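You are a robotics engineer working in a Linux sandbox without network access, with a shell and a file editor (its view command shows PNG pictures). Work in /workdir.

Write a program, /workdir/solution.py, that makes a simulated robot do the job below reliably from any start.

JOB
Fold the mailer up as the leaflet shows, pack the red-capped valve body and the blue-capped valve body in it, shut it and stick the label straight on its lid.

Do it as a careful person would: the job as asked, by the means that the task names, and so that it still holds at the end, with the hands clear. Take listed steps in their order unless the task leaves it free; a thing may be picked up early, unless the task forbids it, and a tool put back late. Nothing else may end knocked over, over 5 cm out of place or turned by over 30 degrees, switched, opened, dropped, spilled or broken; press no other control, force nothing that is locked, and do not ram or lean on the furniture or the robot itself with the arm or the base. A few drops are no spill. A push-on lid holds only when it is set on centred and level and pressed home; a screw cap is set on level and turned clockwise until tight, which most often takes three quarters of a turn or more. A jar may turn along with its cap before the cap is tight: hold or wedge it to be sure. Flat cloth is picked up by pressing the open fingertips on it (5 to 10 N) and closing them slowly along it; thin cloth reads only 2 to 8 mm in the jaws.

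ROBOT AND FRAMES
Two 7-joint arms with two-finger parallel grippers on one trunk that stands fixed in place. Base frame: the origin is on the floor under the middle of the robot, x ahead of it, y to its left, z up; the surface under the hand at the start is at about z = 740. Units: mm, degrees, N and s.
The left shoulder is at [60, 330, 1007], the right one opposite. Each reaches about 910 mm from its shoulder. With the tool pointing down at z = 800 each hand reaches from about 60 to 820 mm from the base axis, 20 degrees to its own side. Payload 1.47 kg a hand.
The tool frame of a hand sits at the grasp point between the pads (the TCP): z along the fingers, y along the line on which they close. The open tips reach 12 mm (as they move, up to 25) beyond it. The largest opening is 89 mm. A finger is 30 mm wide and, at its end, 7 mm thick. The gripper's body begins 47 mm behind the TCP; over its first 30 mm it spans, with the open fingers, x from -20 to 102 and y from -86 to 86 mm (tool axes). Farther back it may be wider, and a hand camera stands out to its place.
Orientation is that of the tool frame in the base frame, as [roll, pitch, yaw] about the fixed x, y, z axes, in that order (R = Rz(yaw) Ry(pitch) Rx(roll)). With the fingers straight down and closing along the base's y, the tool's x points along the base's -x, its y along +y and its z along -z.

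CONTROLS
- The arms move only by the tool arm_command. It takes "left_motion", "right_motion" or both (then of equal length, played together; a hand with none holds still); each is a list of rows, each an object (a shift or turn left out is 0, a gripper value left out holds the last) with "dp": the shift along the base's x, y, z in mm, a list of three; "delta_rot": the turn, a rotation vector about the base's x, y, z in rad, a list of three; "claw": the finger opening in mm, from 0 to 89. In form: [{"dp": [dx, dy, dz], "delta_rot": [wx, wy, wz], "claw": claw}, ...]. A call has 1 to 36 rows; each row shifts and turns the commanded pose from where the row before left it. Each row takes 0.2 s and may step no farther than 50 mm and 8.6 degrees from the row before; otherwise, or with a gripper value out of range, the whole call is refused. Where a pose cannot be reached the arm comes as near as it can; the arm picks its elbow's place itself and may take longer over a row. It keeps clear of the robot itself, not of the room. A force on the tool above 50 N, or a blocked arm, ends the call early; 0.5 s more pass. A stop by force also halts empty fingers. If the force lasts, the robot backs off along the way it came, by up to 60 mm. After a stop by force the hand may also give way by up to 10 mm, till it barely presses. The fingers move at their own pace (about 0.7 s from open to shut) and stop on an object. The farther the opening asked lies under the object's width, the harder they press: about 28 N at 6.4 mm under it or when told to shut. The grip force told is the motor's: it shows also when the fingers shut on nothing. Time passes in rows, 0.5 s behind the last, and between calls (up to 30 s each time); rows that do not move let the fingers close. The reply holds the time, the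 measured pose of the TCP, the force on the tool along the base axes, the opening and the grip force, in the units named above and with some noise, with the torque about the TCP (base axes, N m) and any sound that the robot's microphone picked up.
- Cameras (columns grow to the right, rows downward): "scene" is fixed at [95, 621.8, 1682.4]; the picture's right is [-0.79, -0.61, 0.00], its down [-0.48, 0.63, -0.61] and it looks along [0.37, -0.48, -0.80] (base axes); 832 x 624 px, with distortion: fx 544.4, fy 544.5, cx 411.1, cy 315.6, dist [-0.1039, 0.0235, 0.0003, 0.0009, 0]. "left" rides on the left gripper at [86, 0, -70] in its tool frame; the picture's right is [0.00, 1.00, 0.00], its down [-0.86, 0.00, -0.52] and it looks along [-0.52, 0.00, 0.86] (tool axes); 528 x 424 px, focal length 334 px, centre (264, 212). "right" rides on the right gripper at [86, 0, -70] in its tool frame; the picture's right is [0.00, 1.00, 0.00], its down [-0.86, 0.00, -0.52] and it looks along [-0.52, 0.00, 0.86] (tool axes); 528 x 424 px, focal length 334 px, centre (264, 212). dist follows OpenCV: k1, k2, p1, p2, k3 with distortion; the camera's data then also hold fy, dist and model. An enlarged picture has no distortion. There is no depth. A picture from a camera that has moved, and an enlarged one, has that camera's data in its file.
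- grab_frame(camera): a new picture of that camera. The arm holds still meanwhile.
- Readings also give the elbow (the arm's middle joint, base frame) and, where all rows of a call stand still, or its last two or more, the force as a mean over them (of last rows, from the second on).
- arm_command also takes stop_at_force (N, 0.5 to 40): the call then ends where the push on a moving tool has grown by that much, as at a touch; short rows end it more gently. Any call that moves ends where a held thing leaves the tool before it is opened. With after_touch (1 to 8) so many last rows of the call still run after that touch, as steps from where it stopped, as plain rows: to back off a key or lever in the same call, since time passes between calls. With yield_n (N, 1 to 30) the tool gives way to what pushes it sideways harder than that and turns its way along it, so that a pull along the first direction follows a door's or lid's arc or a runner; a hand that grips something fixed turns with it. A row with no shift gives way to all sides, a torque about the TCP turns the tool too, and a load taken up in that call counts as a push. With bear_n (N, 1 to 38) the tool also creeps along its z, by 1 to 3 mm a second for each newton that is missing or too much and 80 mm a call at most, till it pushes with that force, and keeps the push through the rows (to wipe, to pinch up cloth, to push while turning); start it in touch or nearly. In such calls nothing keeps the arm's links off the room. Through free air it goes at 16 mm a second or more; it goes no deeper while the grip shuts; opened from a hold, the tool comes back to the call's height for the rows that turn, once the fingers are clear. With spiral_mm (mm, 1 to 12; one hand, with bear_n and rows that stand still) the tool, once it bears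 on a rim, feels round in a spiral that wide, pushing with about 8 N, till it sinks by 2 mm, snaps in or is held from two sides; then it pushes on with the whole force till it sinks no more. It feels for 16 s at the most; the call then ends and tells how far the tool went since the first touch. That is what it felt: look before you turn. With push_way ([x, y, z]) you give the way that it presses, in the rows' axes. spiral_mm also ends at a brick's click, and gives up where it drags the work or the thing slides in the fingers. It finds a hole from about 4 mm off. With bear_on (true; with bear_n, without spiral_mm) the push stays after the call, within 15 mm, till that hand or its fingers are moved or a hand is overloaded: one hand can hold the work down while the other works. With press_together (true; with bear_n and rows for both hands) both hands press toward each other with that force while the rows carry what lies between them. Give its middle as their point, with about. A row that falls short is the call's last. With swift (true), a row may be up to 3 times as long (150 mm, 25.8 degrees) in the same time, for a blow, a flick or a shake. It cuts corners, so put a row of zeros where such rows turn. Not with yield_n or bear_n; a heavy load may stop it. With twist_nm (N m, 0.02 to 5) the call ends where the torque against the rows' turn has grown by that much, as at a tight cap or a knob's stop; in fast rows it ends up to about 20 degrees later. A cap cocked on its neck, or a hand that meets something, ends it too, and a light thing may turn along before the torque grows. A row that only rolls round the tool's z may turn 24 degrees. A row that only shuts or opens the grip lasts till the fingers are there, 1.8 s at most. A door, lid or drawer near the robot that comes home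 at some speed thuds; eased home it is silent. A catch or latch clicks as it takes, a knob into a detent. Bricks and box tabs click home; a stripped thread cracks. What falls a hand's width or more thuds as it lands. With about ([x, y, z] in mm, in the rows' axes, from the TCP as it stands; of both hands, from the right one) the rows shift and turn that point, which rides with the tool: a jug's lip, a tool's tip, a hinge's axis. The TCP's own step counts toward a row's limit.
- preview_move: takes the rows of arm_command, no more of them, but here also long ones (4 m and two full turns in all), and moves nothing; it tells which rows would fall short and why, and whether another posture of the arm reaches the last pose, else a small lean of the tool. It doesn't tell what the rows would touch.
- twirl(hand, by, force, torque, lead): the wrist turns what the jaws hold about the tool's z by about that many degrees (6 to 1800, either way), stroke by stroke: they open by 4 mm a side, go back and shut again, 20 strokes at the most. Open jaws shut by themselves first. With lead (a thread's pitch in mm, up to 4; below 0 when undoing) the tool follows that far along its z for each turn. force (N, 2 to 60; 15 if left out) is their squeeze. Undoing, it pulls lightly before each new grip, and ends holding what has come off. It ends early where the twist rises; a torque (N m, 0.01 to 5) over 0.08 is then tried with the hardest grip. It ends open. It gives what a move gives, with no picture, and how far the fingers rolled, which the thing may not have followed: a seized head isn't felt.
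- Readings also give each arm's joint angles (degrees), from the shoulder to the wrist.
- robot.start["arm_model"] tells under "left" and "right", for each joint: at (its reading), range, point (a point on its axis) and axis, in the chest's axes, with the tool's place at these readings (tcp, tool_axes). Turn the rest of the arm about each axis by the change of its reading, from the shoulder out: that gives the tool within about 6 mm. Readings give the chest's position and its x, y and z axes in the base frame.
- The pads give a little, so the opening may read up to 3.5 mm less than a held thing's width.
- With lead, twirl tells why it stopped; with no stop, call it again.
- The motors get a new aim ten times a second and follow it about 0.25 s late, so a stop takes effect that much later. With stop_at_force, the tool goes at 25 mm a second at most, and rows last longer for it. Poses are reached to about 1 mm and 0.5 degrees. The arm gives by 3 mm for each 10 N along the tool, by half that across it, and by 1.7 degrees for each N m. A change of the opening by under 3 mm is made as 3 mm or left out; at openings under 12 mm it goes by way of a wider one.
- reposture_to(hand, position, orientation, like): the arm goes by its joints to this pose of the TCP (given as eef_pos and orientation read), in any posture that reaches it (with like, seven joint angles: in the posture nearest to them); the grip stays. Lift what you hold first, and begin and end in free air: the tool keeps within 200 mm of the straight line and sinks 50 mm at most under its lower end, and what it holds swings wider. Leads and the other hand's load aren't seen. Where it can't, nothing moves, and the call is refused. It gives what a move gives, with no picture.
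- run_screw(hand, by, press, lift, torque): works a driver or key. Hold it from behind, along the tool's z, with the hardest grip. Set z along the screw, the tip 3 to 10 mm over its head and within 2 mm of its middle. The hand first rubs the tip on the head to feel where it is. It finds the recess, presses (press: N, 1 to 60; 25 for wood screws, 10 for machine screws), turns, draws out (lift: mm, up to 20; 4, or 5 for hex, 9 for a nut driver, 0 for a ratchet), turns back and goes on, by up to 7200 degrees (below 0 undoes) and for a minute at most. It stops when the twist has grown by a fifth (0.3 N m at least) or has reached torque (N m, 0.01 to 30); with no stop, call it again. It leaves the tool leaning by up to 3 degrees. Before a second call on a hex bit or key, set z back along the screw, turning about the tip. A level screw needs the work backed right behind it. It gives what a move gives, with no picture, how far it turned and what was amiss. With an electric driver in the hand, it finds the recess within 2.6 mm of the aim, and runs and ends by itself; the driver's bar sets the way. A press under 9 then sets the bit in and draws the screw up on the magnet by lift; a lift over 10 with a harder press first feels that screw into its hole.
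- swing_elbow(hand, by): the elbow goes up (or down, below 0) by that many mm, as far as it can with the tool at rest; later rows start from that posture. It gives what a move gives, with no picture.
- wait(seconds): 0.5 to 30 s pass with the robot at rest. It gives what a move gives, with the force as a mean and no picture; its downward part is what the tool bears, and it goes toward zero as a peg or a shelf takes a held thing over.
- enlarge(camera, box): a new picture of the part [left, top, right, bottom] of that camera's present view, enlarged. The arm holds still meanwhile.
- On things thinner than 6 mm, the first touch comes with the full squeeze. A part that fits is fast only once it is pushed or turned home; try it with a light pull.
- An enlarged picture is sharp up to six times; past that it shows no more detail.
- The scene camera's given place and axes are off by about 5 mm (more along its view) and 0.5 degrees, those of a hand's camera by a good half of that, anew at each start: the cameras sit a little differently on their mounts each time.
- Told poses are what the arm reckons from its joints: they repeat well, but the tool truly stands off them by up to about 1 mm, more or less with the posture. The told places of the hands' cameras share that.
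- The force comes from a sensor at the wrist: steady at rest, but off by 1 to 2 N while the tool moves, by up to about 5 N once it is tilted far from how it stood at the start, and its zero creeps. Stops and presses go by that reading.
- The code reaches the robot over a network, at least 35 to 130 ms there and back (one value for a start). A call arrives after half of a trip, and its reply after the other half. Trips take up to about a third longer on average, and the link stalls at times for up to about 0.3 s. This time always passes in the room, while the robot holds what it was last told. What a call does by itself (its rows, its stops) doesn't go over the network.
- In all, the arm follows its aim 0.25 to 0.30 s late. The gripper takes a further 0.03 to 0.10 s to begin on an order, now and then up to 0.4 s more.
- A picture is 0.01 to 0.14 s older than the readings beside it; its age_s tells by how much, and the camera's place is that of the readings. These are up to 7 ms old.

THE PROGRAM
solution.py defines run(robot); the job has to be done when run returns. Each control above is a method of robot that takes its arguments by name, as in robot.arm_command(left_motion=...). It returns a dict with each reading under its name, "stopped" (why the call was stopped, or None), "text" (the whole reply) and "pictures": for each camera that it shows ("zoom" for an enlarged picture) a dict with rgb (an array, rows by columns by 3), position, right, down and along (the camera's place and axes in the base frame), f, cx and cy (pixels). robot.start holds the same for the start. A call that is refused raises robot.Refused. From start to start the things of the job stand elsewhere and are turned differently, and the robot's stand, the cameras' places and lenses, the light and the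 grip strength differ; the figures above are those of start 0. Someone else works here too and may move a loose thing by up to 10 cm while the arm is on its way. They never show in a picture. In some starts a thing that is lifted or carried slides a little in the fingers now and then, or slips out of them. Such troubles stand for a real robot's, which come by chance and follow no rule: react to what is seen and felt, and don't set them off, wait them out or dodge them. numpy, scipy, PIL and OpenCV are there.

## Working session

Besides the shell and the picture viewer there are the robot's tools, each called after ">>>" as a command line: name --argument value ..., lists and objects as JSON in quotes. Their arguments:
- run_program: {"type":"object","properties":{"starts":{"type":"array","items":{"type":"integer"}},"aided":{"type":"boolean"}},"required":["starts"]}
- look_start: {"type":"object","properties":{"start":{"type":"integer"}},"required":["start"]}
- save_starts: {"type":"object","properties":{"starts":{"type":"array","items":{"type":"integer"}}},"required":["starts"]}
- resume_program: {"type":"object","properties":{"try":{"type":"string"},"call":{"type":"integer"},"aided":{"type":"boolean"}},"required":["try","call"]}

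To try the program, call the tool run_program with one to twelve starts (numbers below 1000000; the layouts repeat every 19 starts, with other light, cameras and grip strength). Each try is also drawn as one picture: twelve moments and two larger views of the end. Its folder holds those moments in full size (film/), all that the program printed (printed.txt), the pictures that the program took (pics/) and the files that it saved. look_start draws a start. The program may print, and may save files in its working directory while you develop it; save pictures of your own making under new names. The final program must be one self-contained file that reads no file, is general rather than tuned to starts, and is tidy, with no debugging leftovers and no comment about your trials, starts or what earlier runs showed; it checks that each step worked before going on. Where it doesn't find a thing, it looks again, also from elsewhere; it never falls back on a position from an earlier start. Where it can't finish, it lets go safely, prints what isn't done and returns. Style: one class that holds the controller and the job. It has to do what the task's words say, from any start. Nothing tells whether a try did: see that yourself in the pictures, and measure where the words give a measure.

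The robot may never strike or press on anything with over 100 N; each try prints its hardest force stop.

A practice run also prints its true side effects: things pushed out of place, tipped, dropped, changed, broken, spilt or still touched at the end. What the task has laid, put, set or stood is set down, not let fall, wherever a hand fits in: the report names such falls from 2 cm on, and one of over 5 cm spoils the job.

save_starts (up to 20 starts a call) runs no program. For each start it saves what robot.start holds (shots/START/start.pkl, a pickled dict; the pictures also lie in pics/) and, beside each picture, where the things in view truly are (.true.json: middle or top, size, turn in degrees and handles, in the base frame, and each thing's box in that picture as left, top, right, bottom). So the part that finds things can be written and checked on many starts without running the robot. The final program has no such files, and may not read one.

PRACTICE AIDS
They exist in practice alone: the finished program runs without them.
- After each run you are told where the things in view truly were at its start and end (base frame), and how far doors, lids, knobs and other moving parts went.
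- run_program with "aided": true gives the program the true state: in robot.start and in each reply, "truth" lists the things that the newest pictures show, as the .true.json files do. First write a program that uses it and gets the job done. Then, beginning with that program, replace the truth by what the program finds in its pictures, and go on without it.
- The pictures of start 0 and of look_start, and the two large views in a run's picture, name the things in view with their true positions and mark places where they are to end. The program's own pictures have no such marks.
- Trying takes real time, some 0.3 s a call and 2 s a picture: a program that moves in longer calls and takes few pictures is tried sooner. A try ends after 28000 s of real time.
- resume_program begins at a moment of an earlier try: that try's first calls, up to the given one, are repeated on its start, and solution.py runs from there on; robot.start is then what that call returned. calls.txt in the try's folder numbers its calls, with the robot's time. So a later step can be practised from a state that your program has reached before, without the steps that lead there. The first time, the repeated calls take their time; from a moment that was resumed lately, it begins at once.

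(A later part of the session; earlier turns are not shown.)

>>> run_program --starts '[1061,1052,1053,1054,1055,1056,1057,1058,1059,1060]'

```text
start 1061: the program ran to its end; ended at 726 s after 397 calls; force stops 0; side effects: none; picture: runs/116_start1061/film.png
truly, at the start (base frame, mm): mailer middle [519.0, 94.0, 741.0], turned 173.0 degrees; red-capped valve body middle [316.0, 402.0, 767.0], turned -33.0 degrees; mailer inside top [519.0, 91.0, 743.0], turned 173.0 degrees; blue-capped valve body middle [519.0, 336.0, 767.0], turned -143.0 degrees; label middle [340.0, -405.0, 815.0], turned -113.0 degrees; mailer lid middle [500.0, -71.0, 741.0], turned to -0.0 degrees (shut 90.0, open 0.0); mailer tuck flap middle [490.0, -149.0, 741.0], turned to -0.0 degrees (shut 90.0, open 0.0); mailer right lid wing middle [377.0, -54.0, 741.0], turned to 0.0 degrees (shut 90.0, open 0.0); mailer back wall middle [509.0, 11.0, 741.0], turned to -0.0 degrees (shut 90.0, open 0.0); mailer right back ear middle [385.0, 28.0, 741.0], turned to 0.0 degrees (shut 90.0, open 0.0); mailer left lid wing middle [623.0, -84.0, 741.0], turned to 0.0 degrees (shut 90.0, open 0.0); mailer left back ear middle [634.0, -2.0, 741.0], turned to 0.0 degrees (shut 90.0, open 0.0); mailer right front ear middle [405.0, 191.0, 741.0], turned to -0.0 degrees (shut 90.0, open 0.0); mailer right outer wall middle [374.0, 112.0, 741.0], turned to -0.0 degrees (shut 90.0, open 0.0); mailer front wall middle [529.0, 178.0, 741.0], turned to -0.0 degrees (shut 90.0, open 0.0); mailer right wall top middle [334.0, 117.0, 741.0], turned to 0.0 degrees (shut 90.0, open 0.0)
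truly, at the end (base frame, mm): mailer middle [459.0, 106.0, 741.0], turned -89.0 degrees; label middle [459.0, 82.0, 817.0], turned -88.0 degrees; mailer left wall top middle [457.0, 211.0, 817.0], turned to 83.3 degrees (shut 90.0, open 0.0); mailer left lid wing middle [461.0, 203.0, 788.0], turned to 90.3 degrees (shut 90.0, open 0.0); mailer left outer wall middle [457.0, 214.0, 779.0], turned to 89.7 degrees (shut 90.0, open 0.0); mailer left inner wall middle [457.0, 207.0, 781.0], turned to 96.1 degrees (shut 90.0, open 0.0); label feeder middle [384.0, -423.0, 777.0], turned -113.0 degrees; mailer lid middle [460.0, 106.0, 815.0], turned to 91.5 degrees (shut 90.0, open 0.0); mailer tuck flap middle [415.0, 105.0, 778.0], turned to 88.2 degrees (shut 90.0, open 0.0); mailer front wall middle [412.0, 105.0, 779.0], turned to 89.3 degrees (shut 90.0, open 0.0); mailer back wall middle [505.0, 107.0, 779.0], turned to 91.0 degrees (shut 90.0, open 0.0); mailer right wall top middle [461.0, 1.0, 817.0], turned to 87.4 degrees (shut 90.0, open 0.0); leaflet middle [772.0, 394.0, 873.0], turned -88.0 degrees; mailer right inner wall middle [461.0, 4.0, 780.0], turned to 92.1 degrees (shut 90.0, open 0.0); mailer right outer wall middle [462.0, -3.0, 779.0], turned to 89.6 degrees (shut 90.0, open 0.0)
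truly, parts that move: mailer lid turns from 90 (shut) to 0 (open) degrees: -0 at the start, -2 to 91.5 on the way, 91.5 at the end; mailer tuck flap turns from 90 (shut) to 0 (open) degrees: -0 at the start, -0 to 121.3 on the way, 88.2 at the end; mailer right lid wing turns from 90 (shut) to 0 (open) degrees: 0 at the start, 0 to 156.8 on the way, 90.9 at the end; mailer back wall turns from 90 (shut) to 0 (open) degrees: -0 at the start, -0 to 127.8 on the way, 91 at the end; mailer right back ear turns from 90 (shut) to 0 (open) degrees: 0 at the start, 0 to 132.9 on the way, 89.4 at the end; mailer left lid wing turns from 90 (shut) to 0 (open) degrees: 0 at the start, 0 to 156 on the way, 90.3 at the end; mailer left back ear turns from 90 (shut) to 0 (open) degrees: 0 at the start, 0 to 132.7 on the way, 89.4 at the end; mailer right front ear turns from 90 (shut) to 0 (open) degrees: -0 at the start, -0 to 148.7 on the way, 89.4 at the end
The mailer is folded, packed, shut and labelled.

start 1052: the program ran to its end; ended at 683 s after 374 calls; force stops 0; side effects: none; picture: runs/116_start1052/film.png
truly, at the start (base frame, mm): mailer middle [497.0, -48.0, 741.0], turned -102.0 degrees; red-capped valve body middle [671.0, 189.0, 767.0], turned 8.0 degrees; mailer inside top [501.0, -48.0, 743.0], turned -102.0 degrees; blue-capped valve body middle [596.0, 313.0, 767.0], turned -9.0 degrees; label middle [658.0, -431.0, 815.0], turned -102.0 degrees; mailer right wall top middle [458.0, -230.0, 741.0], turned to 0.0 degrees (shut 90.0, open 0.0); mailer right outer wall middle [466.0, -190.0, 741.0], turned to -0.0 degrees (shut 90.0, open 0.0); mailer right inner wall middle [449.0, -269.0, 741.0], turned to 0.0 degrees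 (shut 90.0, open 0.0); mailer right front ear middle [390.0, -153.0, 741.0], turned to -0.0 degrees (shut 90.0, open 0.0); mailer right back ear middle [551.0, -187.0, 741.0], turned to 0.0 degrees (shut 90.0, open 0.0); mailer left front ear middle [443.0, 92.0, 741.0], turned to -0.0 degrees (shut 90.0, open 0.0); mailer front wall middle [415.0, -30.0, 741.0], turned to -0.0 degrees (shut 90.0, open 0.0); mailer left outer wall middle [528.0, 95.0, 741.0], turned to -0.0 degrees (shut 90.0, open 0.0); mailer left wall top middle [537.0, 135.0, 741.0], turned to 0.0 degrees (shut 90.0, open 0.0); mailer right lid wing middle [632.0, -204.0, 741.0], turned to 0.0 degrees (shut 90.0, open 0.0); mailer back wall middle [579.0, -65.0, 741.0], turned to -0.0 degrees (shut 90.0, open 0.0)
truly, at the end (base frame, mm): mailer middle [459.0, 1.0, 741.0], turned -89.0 degrees; label middle [459.0, -22.0, 817.0], turned -89.0 degrees; mailer left wall top middle [457.0, 106.0, 817.0], turned to 84.3 degrees (shut 90.0, open 0.0); mailer right wall top middle [461.0, -104.0, 817.0], turned to 83.5 degrees (shut 90.0, open 0.0); mailer left lid wing middle [460.0, 98.0, 788.0], turned to 89.8 degrees (shut 90.0, open 0.0); mailer left outer wall middle [457.0, 109.0, 779.0], turned to 89.7 degrees (shut 90.0, open 0.0); mailer left inner wall middle [457.0, 102.0, 781.0], turned to 95.1 degrees (shut 90.0, open 0.0); mailer right outer wall middle [461.0, -108.0, 779.0], turned to 89.7 degrees (shut 90.0, open 0.0); mailer right lid wing middle [464.0, -96.0, 788.0], turned to 89.2 degrees (shut 90.0, open 0.0); mailer right inner wall middle [461.0, -100.0, 781.0], turned to 95.9 degrees (shut 90.0, open 0.0); mailer lid middle [459.0, 1.0, 815.0], turned to 91.5 degrees (shut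 90.0, open 0.0); mailer front wall middle [412.0, 0.0, 779.0], turned to 89.3 degrees (shut 90.0, open 0.0); mailer tuck flap middle [415.0, 0.0, 778.0], turned to 88.2 degrees (shut 90.0, open 0.0); mailer back wall middle [505.0, 2.0, 779.0], turned to 91.0 degrees (shut 90.0, open 0.0); label feeder middle [705.0, -441.0, 777.0], turned -102.0 degrees
truly, parts that move: mailer right wall top turns from 90 (shut) to 0 (open) degrees: 0 at the start, 0 to 99.5 on the way, 83.5 at the end; mailer right outer wall turns from 90 (shut) to 0 (open) degrees: -0 at the start, -0 to 90.3 on the way, 89.7 at the end; mailer right inner wall turns from 90 (shut) to 0 (open) degrees: 0 at the start, 0 to 109.6 on the way, 95.9 at the end; mailer right front ear turns from 90 (shut) to 0 (open) degrees: -0 at the start, -0 to 148.5 on the way, 89.4 at the end; mailer right back ear turns from 90 (shut) to 0 (open) degrees: 0 at the start, 0 to 132.7 on the way, 89.4 at the end; mailer left front ear turns from 90 (shut) to 0 (open) degrees: -0 at the start, -0 to 148.8 on the way, 89.4 at the end; mailer front wall turns from 90 (shut) to 0 (open) degrees: -0 at the start, -0 to 104.1 on the way, 89.3 at the end; mailer left outer wall turns from 90 (shut) to 0 (open) degrees: -0 at the start, -0.1 to 90.3 on the way, 89.7 at the end
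The mailer is folded, packed, shut and labelled.

start 1053: the program ran to its end; ended at 678 s after 363 calls; force stops 0; side effects: none; picture: runs/116_start1053/film.png
truly, at the start (base frame, mm): mailer middle [550.0, -41.0, 741.0], turned -106.0 degrees; red-capped valve body middle [695.0, 268.0, 767.0], turned 90.0 degrees; mailer inside top [554.0, -42.0, 743.0], turned -106.0 degrees; blue-capped valve body middle [555.0, 371.0, 767.0], turned -166.0 degrees; label middle [487.0, -457.0, 815.0], turned -119.0 degrees; mailer left front ear middle [504.0, 102.0, 741.0], turned to -0.0 degrees (shut 90.0, open 0.0); mailer left inner wall middle [611.0, 178.0, 741.0], turned to 0.0 degrees (shut 90.0, open 0.0); mailer left wall top middle [600.0, 139.0, 741.0], turned to 0.0 degrees (shut 90.0, open 0.0); mailer left outer wall middle [589.0, 100.0, 741.0], turned to -0.0 degrees (shut 90.0, open 0.0); mailer right front ear middle [437.0, -139.0, 741.0], turned to -0.0 degrees (shut 90.0, open 0.0); mailer right wall top middle [499.0, -221.0, 741.0], turned to 0.0 degrees (shut 90.0, open 0.0); mailer right inner wall middle [489.0, -259.0, 741.0], turned to 0.0 degrees (shut 90.0, open 0.0); mailer right outer wall middle [510.0, -181.0, 741.0], turned to -0.0 degrees (shut 90.0, open 0.0); mailer front wall middle [469.0, -18.0, 741.0], turned to -0.0 degrees (shut 90.0, open 0.0); mailer left back ear middle [663.0, 58.0, 741.0], turned to 0.0 degrees (shut 90.0, open 0.0); mailer right back ear middle [595.0, -184.0, 741.0], turned to 0.0 degrees (shut 90.0, open 0.0)
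truly, at the end (base frame, mm): mailer middle [471.0, -27.0, 741.0], turned -89.0 degrees; label middle [471.0, -48.0, 817.0], turned -89.0 degrees; mailer right wall top middle [474.0, -132.0, 817.0], turned to 82.6 degrees (shut 90.0, open 0.0); mailer left wall top middle [468.0, 78.0, 817.0], turned to 82.8 degrees (shut 90.0, open 0.0); mailer right lid wing middle [477.0, -124.0, 788.0], turned to 89.2 degrees (shut 90.0, open 0.0); mailer right outer wall middle [474.0, -135.0, 779.0], turned to 89.7 degrees (shut 90.0, open 0.0); mailer right inner wall middle [473.0, -128.0, 781.0], turned to 96.8 degrees (shut 90.0, open 0.0); mailer left outer wall middle [468.0, 82.0, 779.0], turned to 89.7 degrees (shut 90.0, open 0.0); mailer left lid wing middle [472.0, 71.0, 788.0], turned to 89.2 degrees (shut 90.0, open 0.0); mailer left inner wall middle [468.0, 75.0, 781.0], turned to 96.6 degrees (shut 90.0, open 0.0); label feeder middle [529.0, -480.0, 777.0], turned -119.0 degrees; mailer lid middle [471.0, -27.0, 815.0], turned to 91.5 degrees (shut 90.0, open 0.0); mailer front wall middle [424.0, -28.0, 779.0], turned to 89.3 degrees (shut 90.0, open 0.0); mailer tuck flap middle [427.0, -28.0, 778.0], turned to 88.2 degrees (shut 90.0, open 0.0); mailer back wall middle [517.0, -26.0, 779.0], turned to 91.0 degrees (shut 90.0, open 0.0)
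truly, parts that move: mailer left front ear turns from 90 (shut) to 0 (open) degrees: -0 at the start, -0 to 148.4 on the way, 89.4 at the end; mailer left inner wall turns from 90 (shut) to 0 (open) degrees: 0 at the start, 0 to 107.4 on the way, 96.6 at the end; mailer left wall top turns from 90 (shut) to 0 (open) degrees: 0 at the start, 0 to 100.4 on the way, 82.8 at the end; mailer left outer wall turns from 90 (shut) to 0 (open) degrees: -0 at the start, -0.1 to 90.3 on the way, 89.7 at the end; mailer right front ear turns from 90 (shut) to 0 (open) degrees: -0 at the start, -0 to 148.1 on the way, 89.4 at the end; mailer right wall top turns from 90 (shut) to 0 (open) degrees: 0 at the start, 0 to 99.5 on the way, 82.6 at the end; mailer right inner wall turns from 90 (shut) to 0 (open) degrees: 0 at the start, 0 to 109.5 on the way, 96.8 at the end; mailer right outer wall turns from 90 (shut) to 0 (open) degrees: -0 at the start, -0 to 90.3 on the way, 89.7 at the end
The mailer is folded, packed, shut and labelled.

start 1054: the program ran to its end; ended at 714 s after 376 calls; force stops 0; side effects: none; picture: runs/116_start1054/film.png
truly, at the start (base frame, mm): mailer middle [523.0, -67.0, 741.0], turned -65.0 degrees; red-capped valve body middle [387.0, 430.0, 767.0], turned -37.0 degrees; mailer inside top [527.0, -66.0, 743.0], turned -65.0 degrees; blue-capped valve body middle [427.0, 321.0, 767.0], turned 149.0 degrees; label middle [463.0, -449.0, 815.0], turned -80.0 degrees; mailer left inner wall middle [429.0, 139.0, 741.0], turned to 0.0 degrees (shut 90.0, open 0.0); mailer left wall top middle [445.0, 103.0, 741.0], turned to 0.0 degrees (shut 90.0, open 0.0); mailer left outer wall middle [462.0, 65.0, 741.0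], turned to -0.0 degrees (shut 90.0, open 0.0); mailer left back ear middle [546.0, 81.0, 741.0], turned to 0.0 degrees (shut 90.0, open 0.0); mailer front wall middle [447.0, -102.0, 741.0], turned to -0.0 degrees (shut 90.0, open 0.0); mailer right front ear middle [500.0, -216.0, 741.0], turned to -0.0 degrees (shut 90.0, open 0.0); mailer left lid wing middle [621.0, 114.0, 741.0], turned to 0.0 degrees (shut 90.0, open 0.0); mailer right outer wall middle [584.0, -200.0, 741.0], turned to -0.0 degrees (shut 90.0, open 0.0); mailer left front ear middle [396.0, 12.0, 741.0], turned to -0.0 degrees (shut 90.0, open 0.0); mailer right wall top middle [601.0, -237.0, 741.0], turned to 0.0 degrees (shut 90.0, open 0.0); mailer back wall middle [600.0, -32.0, 741.0], turned to -0.0 degrees (shut 90.0, open 0.0)
truly, at the end (base frame, mm): label middle [458.0, -33.0, 817.0], turned -89.0 degrees; mailer right wall top middle [461.0, -116.0, 817.0], turned to 82.9 degrees (shut 90.0, open 0.0); mailer left wall top middle [456.0, 94.0, 817.0], turned to 83.7 degrees (shut 90.0, open 0.0); label feeder middle [511.0, -440.0, 777.0], turned -80.0 degrees; mailer right lid wing middle [464.0, -108.0, 788.0], turned to 89.2 degrees (shut 90.0, open 0.0); mailer right outer wall middle [461.0, -119.0, 779.0], turned to 89.7 degrees (shut 90.0, open 0.0); mailer right inner wall middle [460.0, -112.0, 781.0], turned to 96.5 degrees (shut 90.0, open 0.0); mailer left outer wall middle [456.0, 98.0, 779.0], turned to 89.7 degrees (shut 90.0, open 0.0); mailer left lid wing middle [459.0, 86.0, 788.0], turned to 90.0 degrees (shut 90.0, open 0.0); mailer left inner wall middle [456.0, 91.0, 781.0], turned to 95.7 degrees (shut 90.0, open 0.0); mailer lid middle [459.0, -11.0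, 815.0], turned to 91.5 degrees (shut 90.0, open 0.0); mailer front wall middle [411.0, -12.0, 779.0], turned to 89.3 degrees (shut 90.0, open 0.0); mailer tuck flap middle [414.0, -12.0, 778.0], turned to 88.2 degrees (shut 90.0, open 0.0); mailer back wall middle [504.0, -10.0, 779.0], turned to 91.0 degrees (shut 90.0, open 0.0)
truly, parts that move: mailer left inner wall turns from 90 (shut) to 0 (open) degrees: 0 at the start, 0 to 109.2 on the way, 95.7 at the end; mailer left wall top turns from 90 (shut) to 0 (open) degrees: 0 at the start, 0 to 100.3 on the way, 83.7 at the end; mailer left outer wall turns from 90 (shut) to 0 (open) degrees: -0 at the start, -0.1 to 90.3 on the way, 89.7 at the end; mailer left back ear turns from 90 (shut) to 0 (open) degrees: 0 at the start, 0 to 136.1 on the way, 89.4 at the end; mailer front wall turns from 90 (shut) to 0 (open) degrees: -0 at the start, -0 to 103.1 on the way, 89.3 at the end; mailer right front ear turns from 90 (shut) to 0 (open) degrees: -0 at the start, -0 to 145.8 on the way, 89.4 at the end; mailer left lid wing turns from 90 (shut) to 0 (open) degrees: 0 at the start, 0 to 154.8 on the way, 90 at the end; mailer right outer wall turns from 90 (shut) to 0 (open) degrees: -0 at the start, -0.1 to 90.3 on the way, 89.7 at the end
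The mailer is folded, packed, shut and labelled.

start 1055: the program ran to its end; ended at 704 s after 392 calls; force stops 0; side effects: none; picture: runs/116_start1055/film.png
truly, at the start (base frame, mm): mailer middle [394.0, 180.0, 741.0], turned -95.0 degrees; red-capped valve body middle [640.0, 285.0, 767.0], turned -14.0 degrees; mailer inside top [398.0, 179.0, 743.0], turned -95.0 degrees; blue-capped valve body middle [579.0, 443.0, 767.0], turned -90.0 degrees; label middle [641.0, -265.0, 815.0], turned -73.0 degrees; mailer right back ear middle [464.0, 47.0, 741.0], turned to 0.0 degrees (shut 90.0, open 0.0); mailer right lid wing middle [546.0, 41.0, 741.0], turned to 0.0 degrees (shut 90.0, open 0.0); mailer right wall top middle [376.0, -6.0, 741.0], turned to 0.0 degrees (shut 90.0, open 0.0); mailer right inner wall middle [373.0, -46.0, 741.0], turned to 0.0 degrees (shut 90.0, open 0.0); mailer right outer wall middle [380.0, 34.0, 741.0], turned to -0.0 degrees (shut 90.0, open 0.0); mailer left inner wall middle [416.0, 405.0, 741.0], turned to 0.0 degrees (shut 90.0, open 0.0); mailer left wall top middle [412.0, 366.0, 741.0], turned to 0.0 degrees (shut 90.0, open 0.0); mailer back wall middle [478.0, 172.0, 741.0], turned to -0.0 degrees (shut 90.0, open 0.0); mailer lid middle [560.0, 164.0, 741.0], turned to -0.0 degrees (shut 90.0, open 0.0); mailer left outer wall middle [408.0, 325.0, 741.0], turned to -0.0 degrees (shut 90.0, open 0.0); mailer right front ear middle [300.0, 63.0, 741.0], turned to -0.0 degrees (shut 90.0, open 0.0)
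truly, at the end (base frame, mm): label middle [459.0, 95.0, 817.0], turned -88.0 degrees; mailer left wall top middle [455.0, 223.0, 817.0], turned to 83.1 degrees (shut 90.0, open 0.0); mailer left lid wing middle [459.0, 216.0, 788.0], turned to 89.2 degrees (shut 90.0, open 0.0); mailer left outer wall middle [455.0, 227.0, 779.0], turned to 89.7 degrees (shut 90.0, open 0.0); mailer left inner wall middle [456.0, 220.0, 781.0], turned to 96.4 degrees (shut 90.0, open 0.0); mailer lid middle [459.0, 118.0, 815.0], turned to 91.5 degrees (shut 90.0, open 0.0); mailer tuck flap middle [415.0, 117.0, 778.0], turned to 88.2 degrees (shut 90.0, open 0.0); mailer front wall middle [412.0, 117.0, 779.0], turned to 89.3 degrees (shut 90.0, open 0.0); mailer back wall middle [505.0, 120.0, 779.0], turned to 91.0 degrees (shut 90.0, open 0.0); mailer right wall top middle [463.0, 13.0, 817.0], turned to 82.9 degrees (shut 90.0, open 0.0); mailer right inner wall middle [462.0, 17.0, 781.0], turned to 96.5 degrees (shut 90.0, open 0.0); mailer right outer wall middle [463.0, 10.0, 779.0], turned to 89.7 degrees (shut 90.0, open 0.0); label feeder middle [686.0, -251.0, 777.0], turned -73.0 degrees
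truly, parts that move: mailer right back ear turns from 90 (shut) to 0 (open) degrees: 0 at the start, 0 to 132 on the way, 89.4 at the end; mailer right lid wing turns from 90 (shut) to 0 (open) degrees: 0 at the start, 0 to 154.1 on the way, 89.2 at the end; mailer right wall top turns from 90 (shut) to 0 (open) degrees: 0 at the start, 0 to 100.1 on the way, 82.9 at the end; mailer right inner wall turns from 90 (shut) to 0 (open) degrees: 0 at the start, 0 to 109 on the way, 96.5 at the end; mailer right outer wall turns from 90 (shut) to 0 (open) degrees: -0 at the start, -0.2 to 90.3 on the way, 89.7 at the end; mailer left inner wall turns from 90 (shut) to 0 (open) degrees: 0 at the start, 0 to 109.2 on the way, 96.4 at the end; mailer left wall top turns from 90 (shut) to 0 (open) degrees: 0 at the start, 0 to 100.7 on the way, 83.1 at the end; mailer back wall turns from 90 (shut) to 0 (open) degrees: -0 at the start, -0 to 126.3 on the way, 91 at the end
The mailer is folded, packed, shut and labelled.

start 1056: the program ran to its end; ended at 692 s after 372 calls; force stops 0; side effects: none; picture: runs/116_start1056/film.png
truly, at the start (base frame, mm): mailer middle [482.0, -99.0, 741.0], turned -107.0 degrees; red-capped valve body middle [360.0, 103.0, 767.0], turned 153.0 degrees; mailer inside top [486.0, -100.0, 743.0], turned -107.0 degrees; blue-capped valve body middle [550.0, 362.0, 767.0], turned -97.0 degrees; label middle [486.0, -442.0, 815.0], turned -115.0 degrees; mailer right lid wing middle [602.0, -267.0, 741.0], turned to 0.0 degrees (shut 90.0, open 0.0); mailer right back ear middle [523.0, -243.0, 741.0], turned to 0.0 degrees (shut 90.0, open 0.0); label feeder middle [529.0, -462.0, 777.0], turned -115.0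 degrees; mailer lid middle [641.0, -149.0, 741.0], turned to -0.0 degrees (shut 90.0, open 0.0); mailer right outer wall middle [438.0, -239.0, 741.0], turned to -0.0 degrees (shut 90.0, open 0.0); mailer right wall top middle [426.0, -278.0, 741.0], turned to 0.0 degrees (shut 90.0, open 0.0); mailer tuck flap middle [716.0, -172.0, 741.0], turned to -0.0 degrees (shut 90.0, open 0.0); mailer back wall middle [562.0, -124.0, 741.0], turned to -0.0 degrees (shut 90.0, open 0.0); mailer right inner wall middle [414.0, -316.0, 741.0], turned to 0.0 degrees (shut 90.0, open 0.0); mailer left front ear middle [440.0, 45.0, 741.0], turned to -0.0 degrees (shut 90.0, open 0.0); mailer left inner wall middle [549.0, 117.0, 741.0], turned to 0.0 degrees (shut 90.0, open 0.0)
truly, at the end (base frame, mm): mailer middle [459.0, -37.0, 741.0], turned -88.0 degrees; label middle [458.0, -58.0, 817.0], turned -88.0 degrees; mailer right wall top middle [462.0, -142.0, 817.0], turned to 83.0 degrees (shut 90.0, open 0.0); mailer right lid wing middle [465.0, -134.0, 788.0], turned to 89.2 degrees (shut 90.0, open 0.0); mailer right outer wall middle [462.0, -146.0, 779.0], turned to 89.7 degrees (shut 90.0, open 0.0); mailer right inner wall middle [462.0, -138.0, 781.0], turned to 96.4 degrees (shut 90.0, open 0.0); mailer left wall top middle [455.0, 68.0, 817.0], turned to 83.2 degrees (shut 90.0, open 0.0); label feeder middle [529.0, -462.0, 777.0], turned -115.0 degrees; mailer left outer wall middle [455.0, 71.0, 779.0], turned to 89.7 degrees (shut 90.0, open 0.0); mailer lid middle [459.0, -37.0, 815.0], turned to 91.5 degrees (shut 90.0, open 0.0); mailer left lid wing middle [459.0, 60.0, 788.0], turned to 89.2 degrees (shut 90.0, open 0.0); mailer left inner wall middle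 [455.0, 64.0, 781.0], turned to 96.3 degrees (shut 90.0, open 0.0); mailer front wall middle [412.0, -39.0, 779.0], turned to 89.3 degrees (shut 90.0, open 0.0); mailer tuck flap middle [415.0, -38.0, 778.0], turned to 88.2 degrees (shut 90.0, open 0.0); mailer back wall middle [504.0, -36.0, 779.0], turned to 91.0 degrees (shut 90.0, open 0.0)
truly, parts that move: mailer right lid wing turns from 90 (shut) to 0 (open) degrees: 0 at the start, 0 to 153.7 on the way, 89.2 at the end; mailer right back ear turns from 90 (shut) to 0 (open) degrees: 0 at the start, 0 to 132.1 on the way, 89.4 at the end; mailer lid turns from 90 (shut) to 0 (open) degrees: -0 at the start, -2.5 to 91.5 on the way, 91.5 at the end; mailer right outer wall turns from 90 (shut) to 0 (open) degrees: -0 at the start, -0 to 90.3 on the way, 89.7 at the end; mailer right wall top turns from 90 (shut) to 0 (open) degrees: 0 at the start, 0 to 99.5 on the way, 83 at the end; mailer tuck flap turns from 90 (shut) to 0 (open) degrees: -0 at the start, -0 to 122.4 on the way, 88.2 at the end; mailer back wall turns from 90 (shut) to 0 (open) degrees: -0 at the start, -0 to 127.6 on the way, 91 at the end; mailer right inner wall turns from 90 (shut) to 0 (open) degrees: 0 at the start, 0 to 109.3 on the way, 96.4 at the end
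The mailer is folded, packed, shut and labelled.

start 1057: the program ran to its end; ended at 728 s after 389 calls; force stops 0; side effects: none; picture: runs/116_start1057/film.png
truly, at the start (base frame, mm): mailer middle [552.0, 5.0, 741.0], turned -50.0 degrees; red-capped valve body middle [660.0, 279.0, 767.0], turned 125.0 degrees; mailer inside top [555.0, 8.0, 743.0], turned -50.0 degrees; blue-capped valve body middle [417.0, 263.0, 767.0], turned 13.0 degrees; label middle [435.0, -315.0, 815.0], turned -74.0 degrees; label feeder middle [481.0, -302.0, 777.0], turned -74.0 degrees; mailer front wall middle [488.0, -49.0, 741.0], turned to -0.0 degrees (shut 90.0, open 0.0); mailer right front ear middle [570.0, -144.0, 741.0], turned to -0.0 degrees (shut 90.0, open 0.0); mailer left front ear middle [408.0, 48.0, 741.0], turned to -0.0 degrees (shut 90.0, open 0.0); mailer left inner wall middle [406.0, 178.0, 741.0], turned to 0.0 degrees (shut 90.0, open 0.0); mailer left wall top middle [431.0, 148.0, 741.0], turned to 0.0 degrees (shut 90.0, open 0.0); mailer right outer wall middle [646.0, -106.0, 741.0], turned to -0.0 degrees (shut 90.0, open 0.0); mailer left outer wall middle [458.0, 117.0, 741.0], turned to -0.0 degrees (shut 90.0, open 0.0); mailer left back ear middle [534.0, 154.0, 741.0], turned to 0.0 degrees (shut 90.0, open 0.0); mailer right wall top middle [672.0, -138.0, 741.0], turned to 0.0 degrees (shut 90.0, open 0.0); mailer right inner wall middle [698.0, -168.0, 741.0], turned to 0.0 degrees (shut 90.0, open 0.0)
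truly, at the end (base frame, mm): label middle [459.0, 95.0, 817.0], turned -88.0 degrees; mailer left wall top middle [456.0, 224.0, 817.0], turned to 83.0 degrees (shut 90.0, open 0.0); mailer left lid wing middle [459.0, 216.0, 788.0], turned to 89.5 degrees (shut 90.0, open 0.0); mailer left outer wall middle [456.0, 227.0, 779.0], turned to 89.7 degrees (shut 90.0, open 0.0); mailer left inner wall middle [456.0, 220.0, 781.0], turned to 96.4 degrees (shut 90.0, open 0.0); label feeder middle [481.0, -302.0, 777.0], turned -74.0 degrees; mailer lid middle [459.0, 118.0, 815.0], turned to 91.5 degrees (shut 90.0, open 0.0); mailer tuck flap middle [414.0, 117.0, 778.0], turned to 88.2 degrees (shut 90.0, open 0.0); mailer front wall middle [411.0, 117.0, 779.0], turned to 89.3 degrees (shut 90.0, open 0.0); mailer back wall middle [504.0, 119.0, 779.0], turned to 91.0 degrees (shut 90.0, open 0.0); mailer right wall top middle [461.0, 13.0, 817.0], turned to 83.0 degrees (shut 90.0, open 0.0); mailer right lid wing middle [464.0, 21.0, 788.0], turned to 89.2 degrees (shut 90.0, open 0.0); mailer right inner wall middle [461.0, 17.0, 781.0], turned to 96.4 degrees (shut 90.0, open 0.0); mailer right outer wall middle [461.0, 10.0, 779.0], turned to 89.7 degrees (shut 90.0, open 0.0)
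truly, parts that move: mailer front wall turns from 90 (shut) to 0 (open) degrees: -0 at the start, -0 to 104.3 on the way, 89.3 at the end; mailer right front ear turns from 90 (shut) to 0 (open) degrees: -0 at the start, -0 to 148.6 on the way, 89.4 at the end; mailer left front ear turns from 90 (shut) to 0 (open) degrees: -0 at the start, -0 to 149.3 on the way, 89.4 at the end; mailer left inner wall turns from 90 (shut) to 0 (open) degrees: 0 at the start, 0 to 109.3 on the way, 96.4 at the end; mailer left wall top turns from 90 (shut) to 0 (open) degrees: 0 at the start, 0 to 100.7 on the way, 83 at the end; mailer right outer wall turns from 90 (shut) to 0 (open) degrees: -0 at the start, -0.1 to 90.3 on the way, 89.7 at the end; mailer left outer wall turns from 90 (shut) to 0 (open) degrees: -0 at the start, -0.1 to 90.3 on the way, 89.7 at the end; mailer left back ear turns from 90 (shut) to 0 (open) degrees: 0 at the start, 0 to 135 on the way, 89.4 at the end
The mailer is folded, packed, shut and labelled.

start 1058: the program ran to its end; ended at 658 s after 376 calls; force stops 0; side effects: none; picture: runs/116_start1058/film.png
truly, at the start (base frame, mm): mailer middle [360.0, -38.0, 741.0], turned -115.0 degrees; red-capped valve body middle [324.0, 338.0, 767.0], turned 155.0 degrees; mailer inside top [364.0, -40.0, 743.0], turned -115.0 degrees; blue-capped valve body middle [398.0, 478.0, 767.0], turned 72.0 degrees; label middle [328.0, -341.0, 815.0], turned -68.0 degrees; leaflet middle [660.0, 463.0, 873.0], turned -84.0 degrees; mailer back wall middle [436.0, -74.0, 741.0], turned to -0.0 degrees (shut 90.0, open 0.0); mailer left inner wall middle [456.0, 167.0, 741.0], turned to 0.0 degrees (shut 90.0, open 0.0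); mailer front wall middle [284.0, -3.0, 741.0], turned to -0.0 degrees (shut 90.0, open 0.0); mailer right back ear middle [382.0, -187.0, 741.0], turned to 0.0 degrees (shut 90.0, open 0.0); mailer lid middle [511.0, -109.0, 741.0], turned to -0.0 degrees (shut 90.0, open 0.0); mailer right outer wall middle [298.0, -170.0, 741.0], turned to -0.0 degrees (shut 90.0, open 0.0); mailer left back ear middle [488.0, 41.0, 741.0], turned to 0.0 degrees (shut 90.0, open 0.0); mailer left outer wall middle [422.0, 94.0, 741.0], turned to -0.0 degrees (shut 90.0, open 0.0); mailer left wall top middle [439.0, 131.0, 741.0], turned to 0.0 degrees (shut 90.0, open 0.0); mailer right front ear middle [232.0, -117.0, 741.0], turned to -0.0 degrees (shut 90.0, open 0.0)
truly, at the end (base frame, mm): label middle [460.0, 37.0, 817.0], turned -88.0 degrees; mailer left wall top middle [457.0, 165.0, 817.0], turned to 83.2 degrees (shut 90.0, open 0.0); label feeder middle [372.0, -323.0, 777.0], turned -68.0 degrees; mailer left lid wing middle [461.0, 157.0, 788.0], turned to 89.3 degrees (shut 90.0, open 0.0); mailer left outer wall middle [457.0, 168.0, 779.0], turned to 89.7 degrees (shut 90.0, open 0.0); mailer left inner wall middle [457.0, 161.0, 781.0], turned to 96.2 degrees (shut 90.0, open 0.0); mailer lid middle [461.0, 60.0, 815.0], turned to 91.5 degrees (shut 90.0, open 0.0); leaflet middle [660.0, 463.0, 873.0], turned -84.0 degrees; mailer right wall top middle [463.0, -46.0, 817.0], turned to 82.8 degrees (shut 90.0, open 0.0); mailer tuck flap middle [416.0, 58.0, 778.0], turned to 88.2 degrees (shut 90.0, open 0.0); mailer front wall middle [413.0, 58.0, 779.0], turned to 89.3 degrees (shut 90.0, open 0.0); mailer back wall middle [506.0, 61.0, 779.0], turned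 to 91.0 degrees (shut 90.0, open 0.0); mailer right outer wall middle [463.0, -49.0, 779.0], turned to 89.7 degrees (shut 90.0, open 0.0); mailer right lid wing middle [466.0, -38.0, 788.0], turned to 89.4 degrees (shut 90.0, open 0.0); mailer right inner wall middle [463.0, -42.0, 781.0], turned to 96.6 degrees (shut 90.0, open 0.0)
truly, parts that move: mailer back wall turns from 90 (shut) to 0 (open) degrees: -0 at the start, -0 to 124.2 on the way, 91 at the end; mailer left inner wall turns from 90 (shut) to 0 (open) degrees: 0 at the start, 0 to 109.8 on the way, 96.2 at the end; mailer front wall turns from 90 (shut) to 0 (open) degrees: -0 at the start, -0 to 102.8 on the way, 89.3 at the end; mailer right back ear turns from 90 (shut) to 0 (open) degrees: 0 at the start, 0 to 132.2 on the way, 89.4 at the end; mailer lid turns from 90 (shut) to 0 (open) degrees: -0 at the start, -0 to 91.5 on the way, 91.5 at the end; mailer right outer wall turns from 90 (shut) to 0 (open) degrees: -0 at the start, -0.5 to 90.3 on the way, 89.7 at the end; mailer left back ear turns from 90 (shut) to 0 (open) degrees: 0 at the start, 0 to 128.1 on the way, 89.4 at the end; mailer left outer wall turns from 90 (shut) to 0 (open) degrees: -0 at the start, -0.2 to 90.3 on the way, 89.7 at the end
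The mailer is folded, packed, shut and labelled.

start 1059: the program ran to its end; ended at 669 s after 375 calls; force stops 0; side effects: none; picture: runs/116_start1059/film.png
truly, at the start (base frame, mm): mailer middle [355.0, -22.0, 741.0], turned -95.0 degrees; red-capped valve body middle [683.0, 243.0, 767.0], turned 95.0 degrees; mailer inside top [359.0, -22.0, 743.0], turned -95.0 degrees; blue-capped valve body middle [594.0, 139.0, 767.0], turned -16.0 degrees; label middle [601.0, -363.0, 815.0], turned -101.0 degrees; mailer left inner wall middle [376.0, 204.0, 741.0], turned to 0.0 degrees (shut 90.0, open 0.0); mailer left wall top middle [372.0, 165.0, 741.0], turned to 0.0 degrees (shut 90.0, open 0.0); mailer left back ear middle [448.0, 96.0, 741.0], turned to 0.0 degrees (shut 90.0, open 0.0); mailer left outer wall middle [368.0, 124.0, 741.0], turned to -0.0 degrees (shut 90.0, open 0.0); mailer left lid wing middle [530.0, 87.0, 741.0], turned to 0.0 degrees (shut 90.0, open 0.0); mailer right back ear middle [425.0, -154.0, 741.0], turned to 0.0 degrees (shut 90.0, open 0.0); mailer right outer wall middle [342.0, -167.0, 741.0], turned to -0.0 degrees (shut 90.0, open 0.0); mailer right wall top middle [338.0, -208.0, 741.0], turned to 0.0 degrees (shut 90.0, open 0.0); mailer right lid wing middle [508.0, -160.0, 741.0], turned to 0.0 degrees (shut 90.0, open 0.0); mailer right inner wall middle [334.0, -247.0, 741.0], turned to 0.0 degrees (shut 90.0, open 0.0); mailer left front ear middle [284.0, 111.0, 741.0], turned to -0.0 degrees (shut 90.0, open 0.0)
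truly, at the end (base frame, mm): mailer middle [458.0, 73.0, 741.0], turned -88.0 degrees; label middle [455.0, 52.0, 816.0], turned -88.0 degrees; mailer left wall top middle [455.0, 179.0, 817.0], turned to 83.4 degrees (shut 90.0, open 0.0); mailer left lid wing middle [458.0, 171.0, 788.0], turned to 89.4 degrees (shut 90.0, open 0.0); mailer left outer wall middle [455.0, 182.0, 779.0], turned to 89.7 degrees (shut 90.0, open 0.0); mailer left inner wall middle [455.0, 175.0, 781.0], turned to 96.0 degrees (shut 90.0, open 0.0); mailer lid middle [458.0, 74.0, 815.0], turned to 91.5 degrees (shut 90.0, open 0.0); mailer back wall middle [504.0, 75.0, 779.0], turned to 91.0 degrees (shut 90.0, open 0.0); mailer tuck flap middle [414.0, 72.0, 778.0], turned to 88.2 degrees (shut 90.0, open 0.0); mailer front wall middle [411.0, 72.0, 779.0], turned to 89.3 degrees (shut 90.0, open 0.0); mailer right wall top middle [461.0, -32.0, 817.0], turned to 83.2 degrees (shut 90.0, open 0.0); label feeder middle [649.0, -372.0, 777.0], turned -101.0 degrees; mailer right outer wall middle [461.0, -35.0, 779.0], turned to 89.7 degrees (shut 90.0, open 0.0); mailer right inner wall middle [461.0, -28.0, 781.0], turned to 96.2 degrees (shut 90.0, open 0.0)
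truly, parts that move: mailer left inner wall turns from 90 (shut) to 0 (open) degrees: 0 at the start, 0 to 109.8 on the way, 96 at the end; mailer left wall top turns from 90 (shut) to 0 (open) degrees: 0 at the start, 0 to 100.5 on the way, 83.4 at the end; mailer left back ear turns from 90 (shut) to 0 (open) degrees: 0 at the start, 0 to 134.3 on the way, 89.4 at the end; mailer left outer wall turns from 90 (shut) to 0 (open) degrees: -0 at the start, -0.1 to 90.3 on the way, 89.7 at the end; mailer left lid wing turns from 90 (shut) to 0 (open) degrees: 0 at the start, 0 to 154.3 on the way, 89.4 at the end; mailer right back ear turns from 90 (shut) to 0 (open) degrees: 0 at the start, 0 to 134.8 on the way, 89.4 at the end; mailer right outer wall turns from 90 (shut) to 0 (open) degrees: -0 at the start, -0.4 to 90.3 on the way, 89.7 at the end; mailer right wall top turns from 90 (shut) to 0 (open) degrees: 0 at the start, 0 to 99.5 on the way, 83.2 at the end
The mailer is folded, packed, shut and labelled.

start 1060: the program ran to its end; ended at 696 s after 386 calls; force stops 0; side effects: none; picture: runs/116_start1060/film.png
truly, at the start (base frame, mm): mailer middle [418.0, -15.0, 741.0], turned -107.0 degrees; red-capped valve body middle [353.0, 327.0, 767.0], turned -128.0 degrees; mailer inside top [422.0, -16.0, 743.0], turned -107.0 degrees; blue-capped valve body middle [555.0, 299.0, 767.0], turned 30.0 degrees; label middle [525.0, -447.0, 815.0], turned -53.0 degrees; mailer left inner wall middle [486.0, 201.0, 741.0], turned to 0.0 degrees (shut 90.0, open 0.0); mailer left wall top middle [474.0, 163.0, 741.0], turned to 0.0 degrees (shut 90.0, open 0.0); mailer left outer wall middle [462.0, 124.0, 741.0], turned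 to -0.0 degrees (shut 90.0, open 0.0); mailer right back ear middle [460.0, -159.0, 741.0], turned to 0.0 degrees (shut 90.0, open 0.0); mailer right outer wall middle [375.0, -154.0, 741.0], turned to -0.0 degrees (shut 90.0, open 0.0); mailer left front ear middle [377.0, 129.0, 741.0], turned to -0.0 degrees (shut 90.0, open 0.0); mailer right wall top middle [363.0, -193.0, 741.0], turned to 0.0 degrees (shut 90.0, open 0.0); mailer right lid wing middle [539.0, -183.0, 741.0], turned to 0.0 degrees (shut 90.0, open 0.0); mailer left back ear middle [534.0, 80.0, 741.0], turned to 0.0 degrees (shut 90.0, open 0.0); mailer back wall middle [499.0, -40.0, 741.0], turned to -0.0 degrees (shut 90.0, open 0.0); mailer right inner wall middle [351.0, -231.0, 741.0], turned to 0.0 degrees (shut 90.0, open 0.0)
truly, at the end (base frame, mm): label middle [462.0, -36.0, 816.0], turned -88.0 degrees; mailer right wall top middle [464.0, -118.0, 817.0], turned to 83.2 degrees (shut 90.0, open 0.0); mailer left wall top middle [457.0, 92.0, 817.0], turned to 83.2 degrees (shut 90.0, open 0.0); mailer right lid wing middle [467.0, -110.0, 788.0], turned to 89.2 degrees (shut 90.0, open 0.0); mailer right outer wall middle [464.0, -121.0, 779.0], turned to 89.7 degrees (shut 90.0, open 0.0); mailer right inner wall middle [463.0, -114.0, 781.0], turned to 96.2 degrees (shut 90.0, open 0.0); label feeder middle [564.0, -418.0, 777.0], turned -53.0 degrees; mailer left outer wall middle [457.0, 95.0, 779.0], turned to 89.7 degrees (shut 90.0, open 0.0); mailer left lid wing middle [461.0, 84.0, 788.0], turned to 89.2 degrees (shut 90.0, open 0.0); mailer left inner wall middle [458.0, 88.0, 781.0], turned to 96.2 degrees (shut 90.0, open 0.0); mailer lid middle [461.0, -13.0,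 815.0], turned to 91.5 degrees (shut 90.0, open 0.0); mailer front wall middle [414.0, -14.0, 779.0], turned to 89.3 degrees (shut 90.0, open 0.0); mailer tuck flap middle [417.0, -14.0, 778.0], turned to 88.2 degrees (shut 90.0, open 0.0); mailer back wall middle [506.0, -12.0, 779.0], turned to 91.0 degrees (shut 90.0, open 0.0); leaflet middle [831.0, 363.0, 873.0], turned -87.0 degrees
truly, parts that move: mailer left inner wall turns from 90 (shut) to 0 (open) degrees: 0 at the start, 0 to 109.7 on the way, 96.2 at the end; mailer left wall top turns from 90 (shut) to 0 (open) degrees: 0 at the start, 0 to 99.4 on the way, 83.2 at the end; mailer left outer wall turns from 90 (shut) to 0 (open) degrees: -0 at the start, -0.1 to 90.2 on the way, 89.7 at the end; mailer right back ear turns from 90 (shut) to 0 (open) degrees: 0 at the start, 0 to 131.8 on the way, 89.4 at the end; mailer right outer wall turns from 90 (shut) to 0 (open) degrees: -0 at the start, -0.3 to 90.3 on the way, 89.7 at the end; mailer left front ear turns from 90 (shut) to 0 (open) degrees: -0 at the start, -0 to 148.4 on the way, 89.4 at the end; mailer right wall top turns from 90 (shut) to 0 (open) degrees: 0 at the start, 0 to 99.4 on the way, 83.2 at the end; mailer right lid wing turns from 90 (shut) to 0 (open) degrees: 0 at the start, 0 to 153.9 on the way, 89.2 at the end
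The mailer is folded, packed, shut and labelled.
```

```bash
cd /workdir && cp solution.py dev/final_d.py && cmp solution.py runs/116_start1060/solution.py && echo same && python3 - <<'E'
import glob, numpy as np, cv2, json
from PIL import Image
rows=[]
for d in sorted(glob.glob('runs/116_start*')):
    ps=sorted(glob.glob(d+'/pics/*_left.png')+glob.glob(d+'/pics/*_right.png'))
    best=None
    # the latest picture in which both caps show close together
    for p in ps[len(ps)//2:]:
        a=np.asarray(Image.open(p).convert('RGB')).astype(int)
        r=(a[...,0]>1.9*a[...,1])&(a[...,0]>70)&(a[...,0]>1.9*a[...,2])
        b=(a[...,2]>1.7*a[...,0])&(a[...,2]>70)
        if r.sum()>150:
            y,x=np.median(np.argwhere(r),0)
            yy,xx=np.nonzero(b); n=((yy-y)**2+(xx-x)**2<150**2).sum()
            if n>150: best=p
    last=[p for p in ps if 'left' in p][-1]
    t=[]
    for p in (best,last):
        im=np.asarray(Image.open(p).convert('RGB')) if p else np.zeros((424,528,3),'u1')
        im=cv2.resize(np.clip(im*1.25,0,255).astype('u1'),(300,240),interpolation=cv2.INTER_AREA)
        cv2.putText(im,d[-4:],(4,18),0,.6,(255,255,0),2); t.append(im)
    rows.append(np.vstack(t))
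Image.fromarray(np.vstack([np.hstack(rows[:5]),np.hstack(rows[5:])])).save('/tmp/m.png')
E
grep -n -i -E "open\(|pickle|truth|import |print\(|start [0-9]|trial|debug" solution.py; awk 'length>120' solution.py | wc -l
```

```text
same
7:import math
8:import re
10:import cv2
11:import numpy as np
12:from scipy.ndimage import map_coordinates
13:from scipy.spatial.transform import Rotation
775:            print(f'Trouble in carrying the {name}: {trouble}.')
1301:                print(f'Trouble in clearing the {hand} hand: {trouble}.')
1310:                print(f'Trouble in {what}: {trouble}.')
1331:                print('Not done:', ', '.join(what for what, *_ in steps[k:]) + '.')
1333:        print('The mailer is folded, packed, shut and labelled.')
0
```

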